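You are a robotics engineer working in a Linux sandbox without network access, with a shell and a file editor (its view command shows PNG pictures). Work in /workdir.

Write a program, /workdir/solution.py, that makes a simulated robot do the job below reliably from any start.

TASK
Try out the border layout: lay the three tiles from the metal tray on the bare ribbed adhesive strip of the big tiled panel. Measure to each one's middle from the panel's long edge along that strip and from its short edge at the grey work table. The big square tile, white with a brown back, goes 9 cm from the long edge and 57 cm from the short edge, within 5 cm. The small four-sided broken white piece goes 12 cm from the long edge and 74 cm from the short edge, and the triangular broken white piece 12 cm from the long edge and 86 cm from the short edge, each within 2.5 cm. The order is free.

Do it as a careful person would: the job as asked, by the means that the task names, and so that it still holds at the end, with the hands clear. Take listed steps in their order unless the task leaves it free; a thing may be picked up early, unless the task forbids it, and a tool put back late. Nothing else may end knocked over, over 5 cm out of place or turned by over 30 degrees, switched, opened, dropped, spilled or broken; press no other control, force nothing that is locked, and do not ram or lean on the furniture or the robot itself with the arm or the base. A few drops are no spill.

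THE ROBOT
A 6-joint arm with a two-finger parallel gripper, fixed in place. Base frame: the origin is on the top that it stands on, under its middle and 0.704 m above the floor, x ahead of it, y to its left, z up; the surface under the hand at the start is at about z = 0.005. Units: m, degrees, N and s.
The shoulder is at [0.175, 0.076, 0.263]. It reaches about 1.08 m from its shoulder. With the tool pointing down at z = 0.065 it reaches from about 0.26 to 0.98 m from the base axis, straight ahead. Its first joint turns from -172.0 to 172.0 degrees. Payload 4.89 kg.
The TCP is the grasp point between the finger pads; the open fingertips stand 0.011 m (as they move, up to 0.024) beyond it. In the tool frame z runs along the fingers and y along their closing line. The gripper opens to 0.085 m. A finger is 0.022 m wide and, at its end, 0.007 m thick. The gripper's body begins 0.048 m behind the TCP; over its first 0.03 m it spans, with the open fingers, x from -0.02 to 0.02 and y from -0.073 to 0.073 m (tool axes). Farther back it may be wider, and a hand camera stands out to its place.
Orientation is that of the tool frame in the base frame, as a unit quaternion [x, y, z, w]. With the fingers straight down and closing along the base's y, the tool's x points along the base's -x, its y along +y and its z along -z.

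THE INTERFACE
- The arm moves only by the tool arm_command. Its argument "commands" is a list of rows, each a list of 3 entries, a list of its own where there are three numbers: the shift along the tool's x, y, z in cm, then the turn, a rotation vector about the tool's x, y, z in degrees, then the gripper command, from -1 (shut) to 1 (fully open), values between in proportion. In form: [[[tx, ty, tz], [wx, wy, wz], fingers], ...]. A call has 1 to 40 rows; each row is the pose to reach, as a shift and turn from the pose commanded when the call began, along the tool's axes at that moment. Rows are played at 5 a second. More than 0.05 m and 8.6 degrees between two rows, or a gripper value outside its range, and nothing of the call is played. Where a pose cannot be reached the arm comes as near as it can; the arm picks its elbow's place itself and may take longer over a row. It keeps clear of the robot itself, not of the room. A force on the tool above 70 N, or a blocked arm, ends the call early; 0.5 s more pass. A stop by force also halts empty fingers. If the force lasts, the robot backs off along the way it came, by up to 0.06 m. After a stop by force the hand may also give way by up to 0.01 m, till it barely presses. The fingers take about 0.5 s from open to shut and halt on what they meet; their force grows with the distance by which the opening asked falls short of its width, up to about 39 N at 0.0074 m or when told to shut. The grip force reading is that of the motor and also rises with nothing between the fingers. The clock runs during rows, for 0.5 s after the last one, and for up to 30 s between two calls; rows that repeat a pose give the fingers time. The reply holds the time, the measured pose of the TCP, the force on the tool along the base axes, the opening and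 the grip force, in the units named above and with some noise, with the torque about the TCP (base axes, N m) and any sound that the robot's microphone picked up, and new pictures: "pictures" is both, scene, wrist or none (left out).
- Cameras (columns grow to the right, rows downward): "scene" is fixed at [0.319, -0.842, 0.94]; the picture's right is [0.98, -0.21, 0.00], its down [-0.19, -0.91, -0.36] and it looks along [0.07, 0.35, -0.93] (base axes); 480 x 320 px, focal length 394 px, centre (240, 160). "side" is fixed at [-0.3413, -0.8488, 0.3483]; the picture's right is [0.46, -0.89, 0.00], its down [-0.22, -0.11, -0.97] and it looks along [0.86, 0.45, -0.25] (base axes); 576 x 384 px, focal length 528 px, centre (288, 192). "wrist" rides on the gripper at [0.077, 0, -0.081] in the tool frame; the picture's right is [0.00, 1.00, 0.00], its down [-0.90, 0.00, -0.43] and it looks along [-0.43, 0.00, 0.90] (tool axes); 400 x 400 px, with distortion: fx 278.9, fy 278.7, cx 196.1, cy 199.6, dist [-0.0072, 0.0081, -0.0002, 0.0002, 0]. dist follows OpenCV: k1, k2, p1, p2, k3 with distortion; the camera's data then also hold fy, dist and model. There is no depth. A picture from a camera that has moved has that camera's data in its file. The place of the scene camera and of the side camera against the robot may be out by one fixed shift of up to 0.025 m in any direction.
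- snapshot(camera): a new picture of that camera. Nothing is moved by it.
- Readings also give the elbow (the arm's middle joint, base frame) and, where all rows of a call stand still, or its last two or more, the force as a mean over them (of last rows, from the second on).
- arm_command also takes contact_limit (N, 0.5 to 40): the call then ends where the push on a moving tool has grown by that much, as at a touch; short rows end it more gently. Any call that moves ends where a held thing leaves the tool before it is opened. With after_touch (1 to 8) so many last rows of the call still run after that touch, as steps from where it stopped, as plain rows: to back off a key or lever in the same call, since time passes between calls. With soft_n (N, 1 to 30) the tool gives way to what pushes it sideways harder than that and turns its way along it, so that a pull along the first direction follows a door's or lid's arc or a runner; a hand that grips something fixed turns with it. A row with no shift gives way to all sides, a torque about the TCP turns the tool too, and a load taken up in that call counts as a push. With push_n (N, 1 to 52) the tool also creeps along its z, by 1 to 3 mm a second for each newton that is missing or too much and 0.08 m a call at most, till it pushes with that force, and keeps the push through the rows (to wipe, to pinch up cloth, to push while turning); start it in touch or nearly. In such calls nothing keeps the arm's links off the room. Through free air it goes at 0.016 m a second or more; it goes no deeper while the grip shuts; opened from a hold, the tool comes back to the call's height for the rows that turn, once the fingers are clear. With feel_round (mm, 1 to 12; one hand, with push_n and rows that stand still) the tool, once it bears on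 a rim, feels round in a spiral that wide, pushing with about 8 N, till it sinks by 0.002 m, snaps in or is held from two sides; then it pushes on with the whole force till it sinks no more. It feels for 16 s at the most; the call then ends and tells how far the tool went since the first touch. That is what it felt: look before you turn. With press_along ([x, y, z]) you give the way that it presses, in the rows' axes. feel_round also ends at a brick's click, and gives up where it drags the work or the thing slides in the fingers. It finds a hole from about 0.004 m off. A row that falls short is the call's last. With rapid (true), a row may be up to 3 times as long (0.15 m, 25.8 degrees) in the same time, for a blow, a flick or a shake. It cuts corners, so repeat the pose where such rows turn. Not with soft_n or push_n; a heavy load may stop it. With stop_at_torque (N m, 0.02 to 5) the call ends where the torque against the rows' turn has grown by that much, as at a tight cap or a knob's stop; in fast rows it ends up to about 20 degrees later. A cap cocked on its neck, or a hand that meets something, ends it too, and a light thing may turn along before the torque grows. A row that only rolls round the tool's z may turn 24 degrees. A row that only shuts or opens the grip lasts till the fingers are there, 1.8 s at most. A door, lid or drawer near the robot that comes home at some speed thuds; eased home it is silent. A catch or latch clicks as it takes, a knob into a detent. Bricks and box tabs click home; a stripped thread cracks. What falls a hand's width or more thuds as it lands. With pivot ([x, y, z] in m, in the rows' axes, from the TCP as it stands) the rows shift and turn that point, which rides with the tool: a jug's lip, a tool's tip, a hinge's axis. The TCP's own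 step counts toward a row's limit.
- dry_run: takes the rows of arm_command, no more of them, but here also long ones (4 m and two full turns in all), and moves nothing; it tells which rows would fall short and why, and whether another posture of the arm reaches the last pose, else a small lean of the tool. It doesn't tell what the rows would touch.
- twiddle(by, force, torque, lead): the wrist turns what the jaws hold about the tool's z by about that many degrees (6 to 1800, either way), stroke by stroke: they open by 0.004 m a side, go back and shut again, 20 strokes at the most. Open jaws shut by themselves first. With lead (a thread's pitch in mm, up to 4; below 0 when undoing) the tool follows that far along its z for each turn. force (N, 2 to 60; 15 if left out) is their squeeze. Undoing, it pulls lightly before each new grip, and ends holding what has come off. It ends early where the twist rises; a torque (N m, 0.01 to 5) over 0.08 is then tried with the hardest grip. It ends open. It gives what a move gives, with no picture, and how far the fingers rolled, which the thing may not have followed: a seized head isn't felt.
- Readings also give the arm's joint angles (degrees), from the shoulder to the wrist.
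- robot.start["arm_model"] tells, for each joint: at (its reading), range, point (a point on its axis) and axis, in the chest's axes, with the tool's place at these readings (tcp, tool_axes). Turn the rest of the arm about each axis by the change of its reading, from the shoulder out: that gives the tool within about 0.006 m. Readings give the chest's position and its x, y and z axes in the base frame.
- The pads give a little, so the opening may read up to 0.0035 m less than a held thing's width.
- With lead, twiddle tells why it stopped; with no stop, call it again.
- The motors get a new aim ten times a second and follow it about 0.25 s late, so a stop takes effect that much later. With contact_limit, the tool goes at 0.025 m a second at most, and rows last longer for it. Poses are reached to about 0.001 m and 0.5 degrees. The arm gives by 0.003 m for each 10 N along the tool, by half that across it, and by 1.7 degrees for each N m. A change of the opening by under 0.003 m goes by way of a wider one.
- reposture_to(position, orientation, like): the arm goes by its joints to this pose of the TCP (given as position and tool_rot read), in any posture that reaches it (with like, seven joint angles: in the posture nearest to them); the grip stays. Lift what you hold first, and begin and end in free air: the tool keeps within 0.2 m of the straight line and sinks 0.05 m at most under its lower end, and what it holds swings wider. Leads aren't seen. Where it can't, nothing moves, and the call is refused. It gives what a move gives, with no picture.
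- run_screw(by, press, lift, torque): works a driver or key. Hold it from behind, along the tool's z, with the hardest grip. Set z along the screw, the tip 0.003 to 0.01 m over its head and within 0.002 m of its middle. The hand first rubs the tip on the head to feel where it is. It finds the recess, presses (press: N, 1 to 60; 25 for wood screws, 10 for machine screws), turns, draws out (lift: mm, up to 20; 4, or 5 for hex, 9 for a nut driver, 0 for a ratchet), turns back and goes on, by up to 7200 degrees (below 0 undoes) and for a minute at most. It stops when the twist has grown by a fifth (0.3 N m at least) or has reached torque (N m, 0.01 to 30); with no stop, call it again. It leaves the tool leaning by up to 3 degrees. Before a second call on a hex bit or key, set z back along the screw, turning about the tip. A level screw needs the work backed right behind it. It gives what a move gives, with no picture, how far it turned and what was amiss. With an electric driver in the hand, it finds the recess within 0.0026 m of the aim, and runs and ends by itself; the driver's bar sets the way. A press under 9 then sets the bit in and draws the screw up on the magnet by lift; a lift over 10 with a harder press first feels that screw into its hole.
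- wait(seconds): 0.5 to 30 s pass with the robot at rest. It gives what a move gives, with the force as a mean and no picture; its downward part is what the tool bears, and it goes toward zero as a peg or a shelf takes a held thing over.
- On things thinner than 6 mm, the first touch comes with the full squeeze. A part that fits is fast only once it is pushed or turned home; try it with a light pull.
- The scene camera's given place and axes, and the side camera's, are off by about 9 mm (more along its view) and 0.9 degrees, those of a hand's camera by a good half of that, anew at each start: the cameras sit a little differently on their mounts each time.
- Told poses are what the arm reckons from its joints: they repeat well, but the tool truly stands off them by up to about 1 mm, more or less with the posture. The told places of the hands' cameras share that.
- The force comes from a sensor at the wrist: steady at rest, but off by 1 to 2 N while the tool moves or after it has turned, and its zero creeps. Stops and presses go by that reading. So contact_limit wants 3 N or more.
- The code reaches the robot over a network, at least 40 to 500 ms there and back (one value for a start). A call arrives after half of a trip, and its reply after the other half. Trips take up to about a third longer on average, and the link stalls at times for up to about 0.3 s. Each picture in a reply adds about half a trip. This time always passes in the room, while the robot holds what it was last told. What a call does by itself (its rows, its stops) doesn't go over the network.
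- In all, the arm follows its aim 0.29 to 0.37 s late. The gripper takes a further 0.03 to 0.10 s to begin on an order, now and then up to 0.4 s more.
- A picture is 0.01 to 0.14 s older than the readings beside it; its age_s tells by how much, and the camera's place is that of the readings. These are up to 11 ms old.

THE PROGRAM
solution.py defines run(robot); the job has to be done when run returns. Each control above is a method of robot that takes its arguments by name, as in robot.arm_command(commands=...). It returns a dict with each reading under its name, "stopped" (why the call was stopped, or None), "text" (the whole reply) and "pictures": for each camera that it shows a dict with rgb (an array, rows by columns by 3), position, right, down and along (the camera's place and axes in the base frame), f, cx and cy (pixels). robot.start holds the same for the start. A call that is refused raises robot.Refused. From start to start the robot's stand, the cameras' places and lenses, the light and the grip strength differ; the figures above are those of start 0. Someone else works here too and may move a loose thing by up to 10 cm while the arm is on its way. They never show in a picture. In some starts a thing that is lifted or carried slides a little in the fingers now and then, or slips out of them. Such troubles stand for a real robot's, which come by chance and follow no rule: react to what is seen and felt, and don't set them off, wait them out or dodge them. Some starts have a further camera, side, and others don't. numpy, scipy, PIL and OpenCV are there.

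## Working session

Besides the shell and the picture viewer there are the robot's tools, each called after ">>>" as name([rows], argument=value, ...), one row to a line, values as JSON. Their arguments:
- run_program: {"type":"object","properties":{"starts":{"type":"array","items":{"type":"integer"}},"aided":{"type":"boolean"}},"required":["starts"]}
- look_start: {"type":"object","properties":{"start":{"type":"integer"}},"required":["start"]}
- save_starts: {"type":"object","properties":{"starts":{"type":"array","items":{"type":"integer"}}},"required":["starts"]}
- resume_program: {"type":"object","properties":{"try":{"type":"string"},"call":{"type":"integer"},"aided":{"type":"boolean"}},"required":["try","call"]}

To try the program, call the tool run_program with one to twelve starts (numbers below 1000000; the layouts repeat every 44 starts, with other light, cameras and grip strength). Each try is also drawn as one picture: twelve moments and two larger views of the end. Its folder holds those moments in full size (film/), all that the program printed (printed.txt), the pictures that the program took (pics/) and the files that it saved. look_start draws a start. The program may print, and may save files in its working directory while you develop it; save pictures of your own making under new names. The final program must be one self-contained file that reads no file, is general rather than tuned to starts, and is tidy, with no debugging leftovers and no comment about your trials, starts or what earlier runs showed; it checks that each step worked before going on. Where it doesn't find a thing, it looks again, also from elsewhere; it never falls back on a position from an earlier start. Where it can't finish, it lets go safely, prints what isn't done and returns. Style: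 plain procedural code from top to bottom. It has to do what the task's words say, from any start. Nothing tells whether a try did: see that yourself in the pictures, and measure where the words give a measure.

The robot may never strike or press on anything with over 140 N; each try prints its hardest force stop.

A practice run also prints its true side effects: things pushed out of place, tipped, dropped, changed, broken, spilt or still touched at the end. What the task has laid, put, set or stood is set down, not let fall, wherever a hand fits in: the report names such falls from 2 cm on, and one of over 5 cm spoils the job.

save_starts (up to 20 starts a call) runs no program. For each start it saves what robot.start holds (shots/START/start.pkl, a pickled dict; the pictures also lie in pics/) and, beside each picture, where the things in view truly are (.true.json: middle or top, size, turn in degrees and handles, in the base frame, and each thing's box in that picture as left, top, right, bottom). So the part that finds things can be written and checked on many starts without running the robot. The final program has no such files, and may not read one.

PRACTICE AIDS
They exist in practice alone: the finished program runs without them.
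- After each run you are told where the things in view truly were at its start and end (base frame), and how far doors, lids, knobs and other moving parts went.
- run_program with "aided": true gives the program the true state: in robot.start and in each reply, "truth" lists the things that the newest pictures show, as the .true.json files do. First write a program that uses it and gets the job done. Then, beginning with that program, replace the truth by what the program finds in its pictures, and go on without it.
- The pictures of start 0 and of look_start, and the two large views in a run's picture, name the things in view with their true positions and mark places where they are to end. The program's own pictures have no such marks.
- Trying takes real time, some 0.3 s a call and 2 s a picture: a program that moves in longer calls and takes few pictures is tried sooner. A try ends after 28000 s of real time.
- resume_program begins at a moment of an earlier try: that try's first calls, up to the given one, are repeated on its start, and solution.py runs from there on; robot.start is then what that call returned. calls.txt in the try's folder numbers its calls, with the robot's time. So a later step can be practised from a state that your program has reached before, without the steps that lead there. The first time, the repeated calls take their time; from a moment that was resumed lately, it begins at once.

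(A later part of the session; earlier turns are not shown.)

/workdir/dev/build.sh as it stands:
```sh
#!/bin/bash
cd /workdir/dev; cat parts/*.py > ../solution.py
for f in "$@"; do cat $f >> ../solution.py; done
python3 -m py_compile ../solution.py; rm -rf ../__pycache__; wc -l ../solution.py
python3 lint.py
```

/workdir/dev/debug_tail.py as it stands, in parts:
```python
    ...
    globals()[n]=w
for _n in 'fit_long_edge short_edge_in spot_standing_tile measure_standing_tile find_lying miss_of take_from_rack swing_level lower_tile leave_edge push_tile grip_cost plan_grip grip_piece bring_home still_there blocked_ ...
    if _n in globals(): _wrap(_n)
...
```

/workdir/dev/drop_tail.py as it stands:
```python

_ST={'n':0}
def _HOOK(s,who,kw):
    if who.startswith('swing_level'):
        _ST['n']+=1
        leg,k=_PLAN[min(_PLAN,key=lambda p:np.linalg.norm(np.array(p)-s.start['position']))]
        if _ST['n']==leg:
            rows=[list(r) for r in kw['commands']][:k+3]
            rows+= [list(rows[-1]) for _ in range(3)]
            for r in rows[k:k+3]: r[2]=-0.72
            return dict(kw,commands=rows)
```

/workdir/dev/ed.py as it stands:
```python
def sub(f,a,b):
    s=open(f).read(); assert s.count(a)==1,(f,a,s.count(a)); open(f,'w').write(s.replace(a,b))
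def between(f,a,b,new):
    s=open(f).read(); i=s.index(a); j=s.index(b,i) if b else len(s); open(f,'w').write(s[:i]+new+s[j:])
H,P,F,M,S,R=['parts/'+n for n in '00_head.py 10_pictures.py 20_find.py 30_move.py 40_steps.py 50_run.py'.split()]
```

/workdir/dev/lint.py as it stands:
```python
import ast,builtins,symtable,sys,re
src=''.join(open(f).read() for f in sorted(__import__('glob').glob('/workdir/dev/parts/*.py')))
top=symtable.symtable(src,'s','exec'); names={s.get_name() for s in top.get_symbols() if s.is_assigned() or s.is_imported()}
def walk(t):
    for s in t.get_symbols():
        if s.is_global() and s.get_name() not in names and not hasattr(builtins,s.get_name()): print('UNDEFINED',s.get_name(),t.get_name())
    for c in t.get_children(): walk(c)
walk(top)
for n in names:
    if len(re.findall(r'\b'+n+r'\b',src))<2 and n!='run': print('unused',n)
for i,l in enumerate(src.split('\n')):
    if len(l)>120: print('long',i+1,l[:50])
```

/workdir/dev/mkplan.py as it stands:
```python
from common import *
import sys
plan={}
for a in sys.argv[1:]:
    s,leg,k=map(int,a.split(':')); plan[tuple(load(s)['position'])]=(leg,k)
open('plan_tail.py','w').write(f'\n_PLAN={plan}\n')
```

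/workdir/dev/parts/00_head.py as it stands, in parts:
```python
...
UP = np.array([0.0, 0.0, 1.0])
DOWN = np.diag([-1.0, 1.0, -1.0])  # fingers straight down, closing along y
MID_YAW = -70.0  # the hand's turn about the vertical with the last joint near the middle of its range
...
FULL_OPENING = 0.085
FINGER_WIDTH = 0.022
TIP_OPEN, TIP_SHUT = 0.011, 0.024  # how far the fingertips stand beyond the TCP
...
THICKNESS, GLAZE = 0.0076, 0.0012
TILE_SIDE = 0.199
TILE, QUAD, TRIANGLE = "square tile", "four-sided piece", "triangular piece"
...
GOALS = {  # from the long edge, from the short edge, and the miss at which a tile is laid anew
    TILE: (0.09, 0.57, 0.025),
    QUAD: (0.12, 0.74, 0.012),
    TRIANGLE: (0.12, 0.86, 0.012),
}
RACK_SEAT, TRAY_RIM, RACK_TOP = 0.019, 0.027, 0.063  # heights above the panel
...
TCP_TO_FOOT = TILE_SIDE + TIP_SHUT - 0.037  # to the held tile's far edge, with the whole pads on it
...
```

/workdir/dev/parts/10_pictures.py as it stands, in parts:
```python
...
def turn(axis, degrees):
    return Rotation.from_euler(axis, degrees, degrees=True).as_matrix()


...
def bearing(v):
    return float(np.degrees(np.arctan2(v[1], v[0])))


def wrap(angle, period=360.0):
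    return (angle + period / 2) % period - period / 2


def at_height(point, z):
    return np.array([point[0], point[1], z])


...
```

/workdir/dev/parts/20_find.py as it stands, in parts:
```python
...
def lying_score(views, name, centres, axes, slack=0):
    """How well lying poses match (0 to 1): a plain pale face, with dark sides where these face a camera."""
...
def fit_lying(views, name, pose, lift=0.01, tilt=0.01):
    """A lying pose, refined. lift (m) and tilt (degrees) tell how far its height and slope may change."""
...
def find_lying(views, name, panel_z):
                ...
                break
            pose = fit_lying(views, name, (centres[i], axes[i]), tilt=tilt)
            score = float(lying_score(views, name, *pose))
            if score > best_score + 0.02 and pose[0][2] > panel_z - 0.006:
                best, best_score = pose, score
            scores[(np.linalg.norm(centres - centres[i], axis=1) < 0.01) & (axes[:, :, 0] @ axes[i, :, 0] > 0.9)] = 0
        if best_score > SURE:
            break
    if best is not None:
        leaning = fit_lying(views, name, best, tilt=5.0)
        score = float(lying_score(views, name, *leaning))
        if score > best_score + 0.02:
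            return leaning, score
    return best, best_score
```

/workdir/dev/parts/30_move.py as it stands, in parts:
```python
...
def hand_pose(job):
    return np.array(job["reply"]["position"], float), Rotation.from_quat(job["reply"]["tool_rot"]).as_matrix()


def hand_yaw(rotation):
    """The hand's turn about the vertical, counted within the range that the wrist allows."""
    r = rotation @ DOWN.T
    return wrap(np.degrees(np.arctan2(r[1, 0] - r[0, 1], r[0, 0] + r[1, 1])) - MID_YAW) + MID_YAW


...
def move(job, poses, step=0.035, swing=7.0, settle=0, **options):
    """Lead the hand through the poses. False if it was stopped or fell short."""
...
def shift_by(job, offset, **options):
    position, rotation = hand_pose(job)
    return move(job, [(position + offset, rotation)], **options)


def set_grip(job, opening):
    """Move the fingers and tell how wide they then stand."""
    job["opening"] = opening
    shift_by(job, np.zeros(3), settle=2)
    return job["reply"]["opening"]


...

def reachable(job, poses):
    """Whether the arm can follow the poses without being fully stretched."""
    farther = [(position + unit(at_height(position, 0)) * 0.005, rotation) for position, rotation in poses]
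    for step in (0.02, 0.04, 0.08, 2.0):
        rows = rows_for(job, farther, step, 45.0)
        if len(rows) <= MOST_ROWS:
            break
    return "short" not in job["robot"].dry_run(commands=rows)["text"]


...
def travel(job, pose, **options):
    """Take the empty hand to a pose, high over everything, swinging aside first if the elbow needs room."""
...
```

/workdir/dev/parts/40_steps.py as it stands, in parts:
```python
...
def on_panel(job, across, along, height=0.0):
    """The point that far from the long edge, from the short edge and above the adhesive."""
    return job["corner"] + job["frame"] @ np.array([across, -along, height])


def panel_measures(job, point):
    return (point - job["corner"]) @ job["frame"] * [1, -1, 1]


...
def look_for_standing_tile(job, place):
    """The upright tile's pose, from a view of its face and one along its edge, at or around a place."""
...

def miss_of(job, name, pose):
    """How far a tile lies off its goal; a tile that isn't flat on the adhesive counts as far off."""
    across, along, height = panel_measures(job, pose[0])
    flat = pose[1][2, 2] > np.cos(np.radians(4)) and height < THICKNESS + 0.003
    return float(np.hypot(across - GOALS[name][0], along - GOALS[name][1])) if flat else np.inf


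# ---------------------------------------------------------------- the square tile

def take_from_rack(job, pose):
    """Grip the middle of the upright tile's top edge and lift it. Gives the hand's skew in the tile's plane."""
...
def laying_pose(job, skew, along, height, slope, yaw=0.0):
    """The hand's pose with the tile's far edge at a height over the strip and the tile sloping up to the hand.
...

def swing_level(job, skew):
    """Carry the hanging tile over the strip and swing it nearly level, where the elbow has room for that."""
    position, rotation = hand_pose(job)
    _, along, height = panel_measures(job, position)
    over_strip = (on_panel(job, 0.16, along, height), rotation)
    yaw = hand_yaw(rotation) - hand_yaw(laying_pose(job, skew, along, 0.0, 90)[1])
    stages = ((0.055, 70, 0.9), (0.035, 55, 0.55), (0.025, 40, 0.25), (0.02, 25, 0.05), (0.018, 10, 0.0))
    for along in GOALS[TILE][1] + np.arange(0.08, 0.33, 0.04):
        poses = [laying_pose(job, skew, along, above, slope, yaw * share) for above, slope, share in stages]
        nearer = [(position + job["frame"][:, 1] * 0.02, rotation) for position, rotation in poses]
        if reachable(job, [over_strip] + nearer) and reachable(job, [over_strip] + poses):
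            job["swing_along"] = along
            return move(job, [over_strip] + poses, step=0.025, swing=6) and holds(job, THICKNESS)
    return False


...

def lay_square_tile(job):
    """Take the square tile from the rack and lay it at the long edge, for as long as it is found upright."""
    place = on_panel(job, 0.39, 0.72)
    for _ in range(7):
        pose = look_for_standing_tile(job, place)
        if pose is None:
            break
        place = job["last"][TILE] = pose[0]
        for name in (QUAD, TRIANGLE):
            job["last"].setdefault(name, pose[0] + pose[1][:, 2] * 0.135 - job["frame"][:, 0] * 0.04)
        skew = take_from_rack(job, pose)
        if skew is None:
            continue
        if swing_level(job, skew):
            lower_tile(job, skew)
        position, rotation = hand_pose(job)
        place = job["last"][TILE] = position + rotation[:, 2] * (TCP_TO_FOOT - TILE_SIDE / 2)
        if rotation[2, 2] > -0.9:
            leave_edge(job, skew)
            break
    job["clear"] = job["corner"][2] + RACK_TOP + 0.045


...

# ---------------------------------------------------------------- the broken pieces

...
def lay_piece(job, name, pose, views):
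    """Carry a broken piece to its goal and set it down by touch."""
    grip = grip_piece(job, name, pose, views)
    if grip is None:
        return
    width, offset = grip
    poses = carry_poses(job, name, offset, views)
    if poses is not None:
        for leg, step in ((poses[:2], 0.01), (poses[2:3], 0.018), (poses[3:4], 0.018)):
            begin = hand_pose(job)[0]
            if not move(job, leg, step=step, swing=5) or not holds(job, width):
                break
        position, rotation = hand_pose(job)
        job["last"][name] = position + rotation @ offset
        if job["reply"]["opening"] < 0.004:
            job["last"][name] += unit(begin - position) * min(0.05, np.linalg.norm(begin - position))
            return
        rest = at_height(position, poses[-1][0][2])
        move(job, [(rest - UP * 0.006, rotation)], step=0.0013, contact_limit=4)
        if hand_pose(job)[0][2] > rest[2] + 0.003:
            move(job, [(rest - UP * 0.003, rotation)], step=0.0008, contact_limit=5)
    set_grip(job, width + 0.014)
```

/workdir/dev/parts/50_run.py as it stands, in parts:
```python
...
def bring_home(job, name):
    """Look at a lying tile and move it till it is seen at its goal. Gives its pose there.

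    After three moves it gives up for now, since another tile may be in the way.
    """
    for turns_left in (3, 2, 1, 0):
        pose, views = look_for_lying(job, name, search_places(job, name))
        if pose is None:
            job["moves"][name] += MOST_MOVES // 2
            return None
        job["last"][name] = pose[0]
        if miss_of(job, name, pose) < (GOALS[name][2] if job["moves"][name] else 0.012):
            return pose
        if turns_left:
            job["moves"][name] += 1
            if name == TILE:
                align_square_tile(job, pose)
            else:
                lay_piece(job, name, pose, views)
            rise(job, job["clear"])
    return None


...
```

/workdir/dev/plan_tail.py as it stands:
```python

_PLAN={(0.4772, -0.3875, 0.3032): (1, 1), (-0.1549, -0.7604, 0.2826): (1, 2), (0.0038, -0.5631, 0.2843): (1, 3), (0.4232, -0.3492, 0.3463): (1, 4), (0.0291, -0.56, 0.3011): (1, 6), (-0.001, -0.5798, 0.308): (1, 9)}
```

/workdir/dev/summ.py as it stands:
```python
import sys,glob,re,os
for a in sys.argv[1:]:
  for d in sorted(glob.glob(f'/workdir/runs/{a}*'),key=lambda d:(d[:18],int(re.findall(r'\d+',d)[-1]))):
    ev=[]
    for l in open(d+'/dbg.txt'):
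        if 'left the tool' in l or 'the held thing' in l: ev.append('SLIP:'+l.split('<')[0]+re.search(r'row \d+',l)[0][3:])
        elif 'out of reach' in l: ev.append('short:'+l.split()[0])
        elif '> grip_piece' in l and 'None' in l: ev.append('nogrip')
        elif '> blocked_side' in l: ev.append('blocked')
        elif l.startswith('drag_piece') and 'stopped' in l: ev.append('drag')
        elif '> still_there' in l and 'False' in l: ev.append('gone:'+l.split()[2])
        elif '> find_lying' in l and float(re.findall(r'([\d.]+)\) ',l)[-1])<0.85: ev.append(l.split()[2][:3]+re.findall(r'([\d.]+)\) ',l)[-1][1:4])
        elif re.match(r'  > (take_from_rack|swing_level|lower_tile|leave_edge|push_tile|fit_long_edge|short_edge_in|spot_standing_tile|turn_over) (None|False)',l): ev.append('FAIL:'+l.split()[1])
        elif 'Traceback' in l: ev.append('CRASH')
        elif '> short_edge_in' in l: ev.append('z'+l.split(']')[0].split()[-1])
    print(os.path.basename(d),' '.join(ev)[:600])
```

```bash
cd /workdir/dev; python3 summ.py 015; grep -h "fit_long_edge\|short_edge_in\|measure_standing\|find_lying\|^swing" ../runs/015*/dbg.txt | cut -c1-140
```

```text
015_start106 z0.0007
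015_start107 z0.0003 nogrip blocked drag nogrip
015_start108 z-0.0004 SLIP:swing_level 2 FAIL:swing_level blocked gone:four-sided nogrip
015_start110 z0.0005
  > fit_long_edge (([ 0.1745 -0.6134  0.0007],[1.     0.0001 0.    ]),[ 0.0029  0.006  -0.0017  0.2138  0.0281  0.1819]) 0.2s
  > short_edge_in [0.1744 0.0561 0.0007] 0.0s
  > measure_standing_tile ([ 0.58   -0.6756  0.1229],R[x-0.2 z90.3]) 0.3s
swing_level<lay_square_tile 46.9 [0.148, -0.5947, 0.0603] F [-0.5, -3.6, -10.9] T [0.09, -0.37, 0.48] open 0.0077 37.1 [-117, 53, 0, 92, 77,
  > find_lying square tile (([ 0.2318 -0.5153  0.008 ],R[x89.4 z0.0]),0.9397) 0.3s
  > find_lying square tile (([ 0.263  -0.5154  0.0078],R[x-90.3 z0.0]),0.9354) 0.3s
  > find_lying four-sided piece (([ 0.4948 -0.5331  0.0201],R[x0.0 z0.0]),0.9525) 0.3s
  > find_lying four-sided piece (([ 0.2946 -0.6846  0.0086],R[x-0.8 z0.0]),0.9997) 0.3s
  > find_lying triangular piece (([ 0.5876 -0.5457  0.02  ],R[x-0.1 z0.0]),0.9467) 0.2s
  > find_lying triangular piece (([ 0.294  -0.8043  0.0084],R[x-0.5 z0.0]),0.9530) 0.3s
  > fit_long_edge (([ 0.1246 -0.6265  0.0003],[1.     0.0073 0.    ]),[ 0.0014 -0.0058 -0.0037  0.2243 -0.3139 -0.55  ]) 0.2s
  > short_edge_in [ 0.1203 -0.0436  0.0003] 0.0s
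  > measure_standing_tile ([ 0.531  -0.7736  0.1224],R[x0.8 z89.6]) 0.3s
swing_level<lay_square_tile 50.0 [0.0962, -0.6947, 0.0579] F [0.5, 3.0, -3.9] T [0.0, 0.59, -0.38] open 0.0077 34.8 [-118, 59, 0, 79, 76, 22
  > find_lying square tile (([ 0.1797 -0.6117  0.0077],R[x-89.5 z0.0]),0.9264) 0.3s
  > find_lying square tile (([ 0.2141 -0.6117  0.0079],R[x-179.4 z0.0]),0.9388) 0.3s
  > find_lying four-sided piece (([ 0.4447 -0.6323  0.0203],R[x0.3 z0.0]),0.9525) 0.2s
  > find_lying four-sided piece (([ 0.2462 -0.7826  0.0086],R[x0.0 z0.0]),0.9750) 0.3s
  > find_lying triangular piece (([ 0.5376 -0.6443  0.0198],R[x0.4 z0.0]),0.9467) 0.2s
  > find_lying triangular piece (([ 0.5747 -0.5547  0.0216],R[x1.3 z11.7]),0.9058) 1.2s
  > find_lying triangular piece (([ 0.5745 -0.5553  0.0202],R[x2.0 z0.0]),0.9467) 0.2s
  > find_lying triangular piece (([ 0.5587 -0.5742  0.0198],R[x2.1 z0.0]),0.9467) 0.2s
  > find_lying triangular piece (([ 0.2474 -0.9013  0.0087],R[x2.7 z0.0]),0.9467) 0.3s
  > fit_long_edge (([ 0.1238 -0.6184 -0.0004],[1.     0.0001 0.    ]),[ 0.001   0.0032 -0.0012  0.4518  1.0668  0.1027]) 0.2s
  > short_edge_in [ 0.1238  0.007  -0.0004] 0.0s
  > measure_standing_tile ([ 0.5295 -0.7259  0.1228],R[x-0.2 z90.4]) 0.3s
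swing_level<lay_square_tile 43.0 [0.5292, -0.7257, 0.2706] F [-1.2, -0.2, 0.8] T [0.02, -0.13, 0.0] open 0.0 26.7 [-66, 58, 0, 28, 86, 91, -
  > measure_standing_tile ([ 0.5288 -0.7255  0.1224],R[x-0.4 z90.3]) 0.4s
swing_level<lay_square_tile 71.7 [0.0966, -0.6455, 0.0594] F [7.7, 1.0, -14.2] T [-0.08, -0.35, -0.13] open 0.0077 34.4 [-119, 59, 0, 78, 68
  > find_lying square tile (([ 0.1871 -0.5631  0.0072],R[x180.0 z0.0]),0.9305) 0.3s
  > find_lying square tile (([ 0.2128 -0.563   0.0077],R[x-90.0 z0.0]),0.8828) 0.3s
  > find_lying four-sided piece (([ 0.4449 -0.5828  0.0203],R[x-0.1 z0.0]),0.9496) 0.2s
  > find_lying four-sided piece (([ 0.4485 -0.6131  0.0202],R[x-1.5 z0.0]),0.9418) 0.3s
  > find_lying four-sided piece (([ 0.2445 -0.7333  0.0085],R[x-1.8 z0.0]),0.9731) 0.2s
  > find_lying triangular piece (([ 0.5371 -0.5955  0.0201],R[x-0.2 z0.0]),0.9467) 0.2s
  > find_lying triangular piece (([ 0.2432 -0.8532  0.0088],R[x0.1 z0.0]),0.9426) 0.2s
  > fit_long_edge (([ 0.1243 -0.6228  0.0005],[ 1.     -0.0026  0.    ]),[-0.0028 -0.0017  0.0006  0.1295 -0.7957  0.4109]) 0.2s
  > short_edge_in [0.1259 0.007  0.0005] 0.0s
  > measure_standing_tile ([ 0.5309 -0.7244  0.1225],R[x0.2 z89.5]) 0.4s
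swing_level<lay_square_tile 50.7 [0.097, -0.6429, 0.0598] F [-1.1, -0.5, -7.0] T [0.04, 0.06, 0.11] open 0.0076 34.0 [-119, 58, 0, 80, 69, 3
  > find_lying square tile (([ 0.1807 -0.5622  0.0074],R[x89.8 z0.0]),0.9363) 0.3s
  > find_lying square tile (([ 0.2138 -0.5622  0.0079],R[x-0.3 z0.0]),0.9351) 0.3s
  > find_lying four-sided piece (([ 0.445  -0.5826  0.0199],R[x-0.2 z0.0]),0.9519) 0.3s
  > find_lying four-sided piece (([ 0.2437 -0.7336  0.0084],R[x-0.6 z0.0]),0.9798) 0.3s
  > find_lying triangular piece (([ 0.5373 -0.5954  0.0199],R[x-0.2 z0.0]),0.9467) 0.2s
  > find_lying triangular piece (([ 0.2444 -0.8539  0.0085],R[x-0.2 z0.0]),0.9467) 0.3s
```

```bash
cd /workdir/dev; python3 - <<'E'
from ed import *
between(F,'''    if best is not None:
        leaning''',None,'''    if best is None:
        return None, 0.0
    level = fit_lying(views, name, (best[0], turn("z", bearing(best[1][:, 0]))))
    leaning = fit_lying(views, name, best, tilt=5.0)
    level_score, leaning_score = (float(lying_score(views, name, *pose)) for pose in (level, leaning))
    return (level, level_score) if level_score > leaning_score - 0.02 else (leaning, leaning_score)

''')
sub(M,'def reachable','''def is_empty(job):
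    return job["reply"]["opening"] < THICKNESS / 2


def reachable''')
between(S,'def swing_level','# ---------------------------------------------------------------- the broken','''def plan_swing(job, skew):
    """Poses that carry the hanging tile over the strip and swing it nearly level, where the elbow has room."""
    position, rotation = hand_pose(job)
    _, along, height = panel_measures(job, position)
    over_strip = (on_panel(job, 0.16, along, height), rotation)
    yaw = hand_yaw(rotation) - hand_yaw(laying_pose(job, skew, along, 0.0, 90)[1])
    stages = ((0.055, 70, 0.9), (0.035, 55, 0.55), (0.025, 40, 0.25), (0.02, 25, 0.05), (0.015, 8, 0.0))
    for along in GOALS[TILE][1] + np.arange(0.08, 0.33, 0.04):
        poses = [laying_pose(job, skew, along, above, slope, yaw * share) for above, slope, share in stages]
        nearer = [(position + job["frame"][:, 1] * 0.02, rotation) for position, rotation in poses]
        if reachable(job, [over_strip] + nearer) and reachable(job, [over_strip] + poses):
            return [over_strip] + poses
    return None


def lower_tile(job, skew):
    """Set the far edge on the adhesive, then lower the near edge till the panel bears the tile."""
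    stages = ((0.015, 7, {"step": 0.025, "swing": 3, "settle": 1}),
              (-0.004, 7, {"step": 0.002, "contact_limit": 4}),
              (0.0, 1.5, {"step": 0.004, "swing": 1, "settle": 1}),
              (-0.004, 0.5, {"step": 0.001, "swing": 0.2, "contact_limit": 6}))
    for height, slope, options in stages:
        if not is_empty(job):
            move(job, [laying_pose(job, skew, GOALS[TILE][1], height, slope)], **options)


def leave_tile(job, swing):
    """Let go, draw the hand off the tile's edge and stand it upright by the way it came."""
    set_grip(job, 0.02)
    shift_by(job, hand_pose(job)[1][:, 2] * -0.05, step=0.008)
    position, rotation = hand_pose(job)
    if rotation[2, 2] > -0.9:
        across, _, height = panel_measures(job, position)
        aside = on_panel(job, across, panel_measures(job, swing[-1][0])[1], height + 0.027)
        move(job, [(aside, rotation)] + [pose for pose in swing[:0:-1] if pose[0][2] > aside[2]] + swing[:1])


def lay_square_tile(job):
    """Take the square tile from the rack and lay it at the long edge, for as long as it is found upright."""
    place = on_panel(job, 0.39, 0.72)
    for _ in range(7):
        pose = look_for_standing_tile(job, place)
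        if pose is None:
            return
        place = job["last"][TILE] = pose[0]
        for name in (QUAD, TRIANGLE):
            job["last"].setdefault(name, pose[0] + pose[1][:, 2] * 0.135 - job["frame"][:, 0] * 0.04)
        skew = take_from_rack(job, pose)
        if skew is None:
            continue
        swing = plan_swing(job, skew)
        if swing is not None and move(job, swing, step=0.025, swing=6):
            lower_tile(job, skew)
        elif not is_empty(job):
            shift_by(job, UP * -0.09, step=0.003, contact_limit=6)
        position, rotation = hand_pose(job)
        place = job["last"][TILE] = position + rotation[:, 2] * (TCP_TO_FOOT - TILE_SIDE / 2)
        leave_tile(job, swing)
        if rotation[2, 2] > -0.8:
            return


def push_tile(job, pose, way, distance, spin=0.0):
    """Slide the lying tile with both open fingertips: straight on, or round a bend that turns it by spin."""
    centre, axes = pose
    left = np.cross(UP, way) * np.sign(spin)
    touch = centre - way * (TILE_SIDE / 2 + FINGER_WIDTH / 2 - 0.002) - left * 0.04
    begin = touch - way * 0.018
    rotation = turn("z", wrap(bearing(way) - MID_YAW, 180) + MID_YAW) @ DOWN
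    underside = max(centre[2] - (touch - centre) @ axes[:, 2] / axes[2, 2] - THICKNESS / 2 - job["corner"][2], 0.0)
    lowest = max([underside - 0.006] + [top + 0.002 for top in (TRAY_RIM, RACK_TOP) if underside > top - 0.004])
    level = job["corner"][2] + TIP_OPEN
    job["opening"] = FULL_OPENING
    if not travel(job, (at_height(begin, level + underside + 0.025), rotation)):
        return False
    if not move(job, [(at_height(begin, level + max(lowest, -0.002)), rotation)], step=0.003, contact_limit=4):
        shift_by(job, UP * 0.0015)
    z = hand_pose(job)[0][2]
    if z > level + underside + THICKNESS - 0.0005:
        return False
    pivot = centre + left * 0.085
    bends = [turn("z", angle) for angle in np.linspace(0, spin, 1 + int(abs(spin) / 6))]
    stroke = [(at_height(pivot + bend @ (touch - pivot) + way * distance, z), bend @ rotation) for bend in bends]
    arrived = move(job, stroke, step=0.003, contact_limit=22, settle=1)
    shift_by(job, bends[-1] @ way * -0.008, step=0.004, contact_limit=8)
    return arrived


def align_square_tile(job, pose):
    """Push the lying tile onto the strip, square to it, or toward its goal, whichever is due first."""
    across, along, _ = panel_measures(job, pose[0])
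    inward, leftward = GOALS[TILE][0] - across, along - GOALS[TILE][1]
    askew = askew_of(job, pose)
    if inward < -0.05 or (not askew and (abs(inward) > abs(leftward) or not lies_flat(job, pose))):
        way, distance, spin = job["frame"][:, 0] * np.sign(inward), abs(inward), 0.0
    else:
        way, distance, spin = job["frame"][:, 1] * np.sign(leftward), 0.0 if askew else abs(leftward), -askew
    way = turn("z", askew) @ way
    if push_tile(job, pose, way, min(distance, 0.12) if askew else distance, spin):
        job["last"][TILE] = hand_pose(job)[0] + way * (TILE_SIDE / 2 + FINGER_WIDTH)


''')
between(S,'def miss_of','# ---------------------------------------------------------------- the square','''def lies_flat(job, pose):
    """Whether a tile lies on the adhesive with its whole back."""
    return pose[1][2, 2] > np.cos(np.radians(4)) and panel_measures(job, pose[0])[2] < THICKNESS / 2 + 0.003


def askew_of(job, pose):
    """The square tile's turn against the panel's edges; 0 if it is slight."""
    askew = wrap(bearing(pose[1][:, 0]) - bearing(job["frame"][:, 0]), 90)
    return askew if abs(askew) > 8 else 0.0


def is_home(job, name, pose):
    """Whether a tile lies at its goal. The first moves aim closer than the later ones need."""
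    across, along, _ = panel_measures(job, pose[0])
    miss = np.hypot(across - GOALS[name][0], along - GOALS[name][1])
    if name == TILE and job["moves"][name] < 6 and askew_of(job, pose):
        return False
    return lies_flat(job, pose) and miss < (GOALS[name][2] if job["moves"][name] > 1 else 0.012)


''')
sub(H,"TILE: (0.09, 0.57, 0.025)","TILE: (0.09, 0.57, 0.032)")
sub(H,"QUAD: (0.12, 0.74, 0.012)","QUAD: (0.12, 0.74, 0.015)")
sub(H,"TRIANGLE: (0.12, 0.86, 0.012)","TRIANGLE: (0.12, 0.86, 0.015)")
sub(R,'if miss_of(job, name, pose) < (GOALS[name][2] if job["moves"][name] else 0.012):','if is_home(job, name, pose):')
sub(R,'''    lay_square_tile(job)
''','''    lay_square_tile(job)
    job["clear"] = job["corner"][2] + RACK_TOP + 0.045
''')
sub(S,'if job["reply"]["opening"] < 0.004:','if is_empty(job):')
sub('debug_tail.py',' grip_cost ',' ')
sub('debug_tail.py','lower_tile leave_edge ','')
E
cat > tileonly_tail.py <<'E'

GOALS0=dict(GOALS); del GOALS[QUAD], GOALS[TRIANGLE]
E
python3 mkplan.py 0:1:11 1:1:13 2:1:15 3:1:17 4:1:20 5:1:24 6:1:28 7:1:7; ./build.sh debug_tail.py drop_tail.py plan_tail.py tileonly_tail.py; sed -i "s/if who.startswith('swing_level')/if who.startswith('lay_square_tile')/" drop_tail.py;  ./build.sh debug_tail.py drop_tail.py plan_tail.py tileonly_tail.py
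```

```text
1231 ../solution.py
1231 ../solution.py
```

```bash
cd /workdir/dev; cat build.sh; tail -60 ../solution.py; ls ../runs | tail -3
```

```text
#!/bin/bash
cd /workdir/dev; cat parts/*.py > ../solution.py
for f in "$@"; do cat $f >> ../solution.py; done
python3 -m py_compile ../solution.py; rm -rf ../__pycache__; wc -l ../solution.py
python3 lint.py

# ======== DEBUG WRAPPER
import pickle as _pk, sys as _sys, time as _time, traceback as _tb
_OUT=open('dbg.txt','w'); _LOG=[]; _T={}
np.set_printoptions(suppress=True,precision=4,linewidth=250)
def _p(*a): _OUT.write(' '.join(map(str,a))+'\n'); _OUT.flush()
def _who():
    f=_sys._getframe(2); n=[]
    while f and f.f_code.co_name!='run':
        if f.f_code.co_name not in ('move','w','<genexpr>','shift_by','travel'): n.append(f.f_code.co_name)
        f=f.f_back
    return '<'.join(n[:2])
class _Proxy:
    def __init__(s,r): s.r=r; s.start=r.start; s.Refused=r.Refused; s.n=0
    def __getattr__(s,k): return getattr(s.r,k)
    def dry_run(s,**kw):
        r=s.r.dry_run(**kw); 
        if 'every row' not in r['text']: _p('   dry',_who(),r['text'][:150].replace('\n',' '))
        return r
    def arm_command(s,**kw):
        if '_HOOK' in globals(): kw=_HOOK(s,_who(),kw) or kw
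        r=s.r.arm_command(**kw); s.n+=1
        extra=[(k[:25],str(v)[:100]) for k,v in r.items() if k not in ('stopped','text','clock','position','tool_rot','force','wrist_torque','opening','gripper_force','joint angles','elbow',"joints allow a turn about the tool's z of",'chest position','chest axes','truth','pictures','mean force') and not k.startswith('stopped')]
        _p(_who(),r['clock'],r['position'],'F',r['force'],'T',r['wrist_torque'],'open',r['opening'],r['gripper_force'],np.round(r['joint angles']).astype(int).tolist(),(r['stopped'] or '')[:50],extra or '',f'pic{len(_LOG)}' if r.get('pictures') else '')
        if r.get('pictures'): _LOG.append((_who().split('<')[-1],r))
        s.last=r
        return r
def _brief(x):
    if isinstance(x,dict): return '{}'
    if isinstance(x,(list,tuple)): return '('+','.join(_brief(y) for y in x)+')'
    if isinstance(x,np.ndarray) and x.shape==(3,3): return f'R[x{bearing(x[:,0]):.1f} z{np.degrees(np.arccos(np.clip(x[2,2],-1,1))):.1f}]'
    if isinstance(x,float): return f'{x:.4f}'
    return str(x)
def _wrap(n):
    f=globals()[n]
    def w(*a,**k):
        t=_time.process_time(); r=f(*a,**k); _p('  >',n,*[x for x in a if isinstance(x,str)],_brief(r),f'{_time.process_time()-t:.1f}s'); return r
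    globals()[n]=w
for _n in 'fit_long_edge short_edge_in spot_standing_tile measure_standing_tile find_lying miss_of take_from_rack swing_level push_tile plan_grip grip_piece bring_home still_there blocked_side'.split():
    if _n in globals(): _wrap(_n)
_run=run
def run(robot):
    try: _run(_Proxy(robot))
    except BaseException: _p(_tb.format_exc()); raise
    finally: _pk.dump(_LOG,open('log.pkl','wb'))

_ST={'n':0}
def _HOOK(s,who,kw):
    if who.startswith('lay_square_tile'):
        _ST['n']+=1
        leg,k=_PLAN[min(_PLAN,key=lambda p:np.linalg.norm(np.array(p)-s.start['position']))]
        if _ST['n']==leg:
            rows=[list(r) for r in kw['commands']][:k+3]
            rows+= [list(rows[-1]) for _ in range(3)]
            for r in rows[k:k+3]: r[2]=-0.72
            return dict(kw,commands=rows)

_PLAN={(0.4772, -0.3875, 0.3032): (1, 11), (0.0211, -0.5608, 0.2791): (1, 13), (-0.1549, -0.7604, 0.2826): (1, 15), (0.0038, -0.5631, 0.2843): (1, 17), (-0.1193, -0.7665, 0.3604): (1, 20), (0.4232, -0.3492, 0.3463): (1, 24), (0.0291, -0.56, 0.3011): (1, 28), (0.3885, -0.411, 0.3275): (1, 7)}

GOALS0=dict(GOALS); del GOALS[QUAD], GOALS[TRIANGLE]
015_start107
015_start108
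015_start110
```

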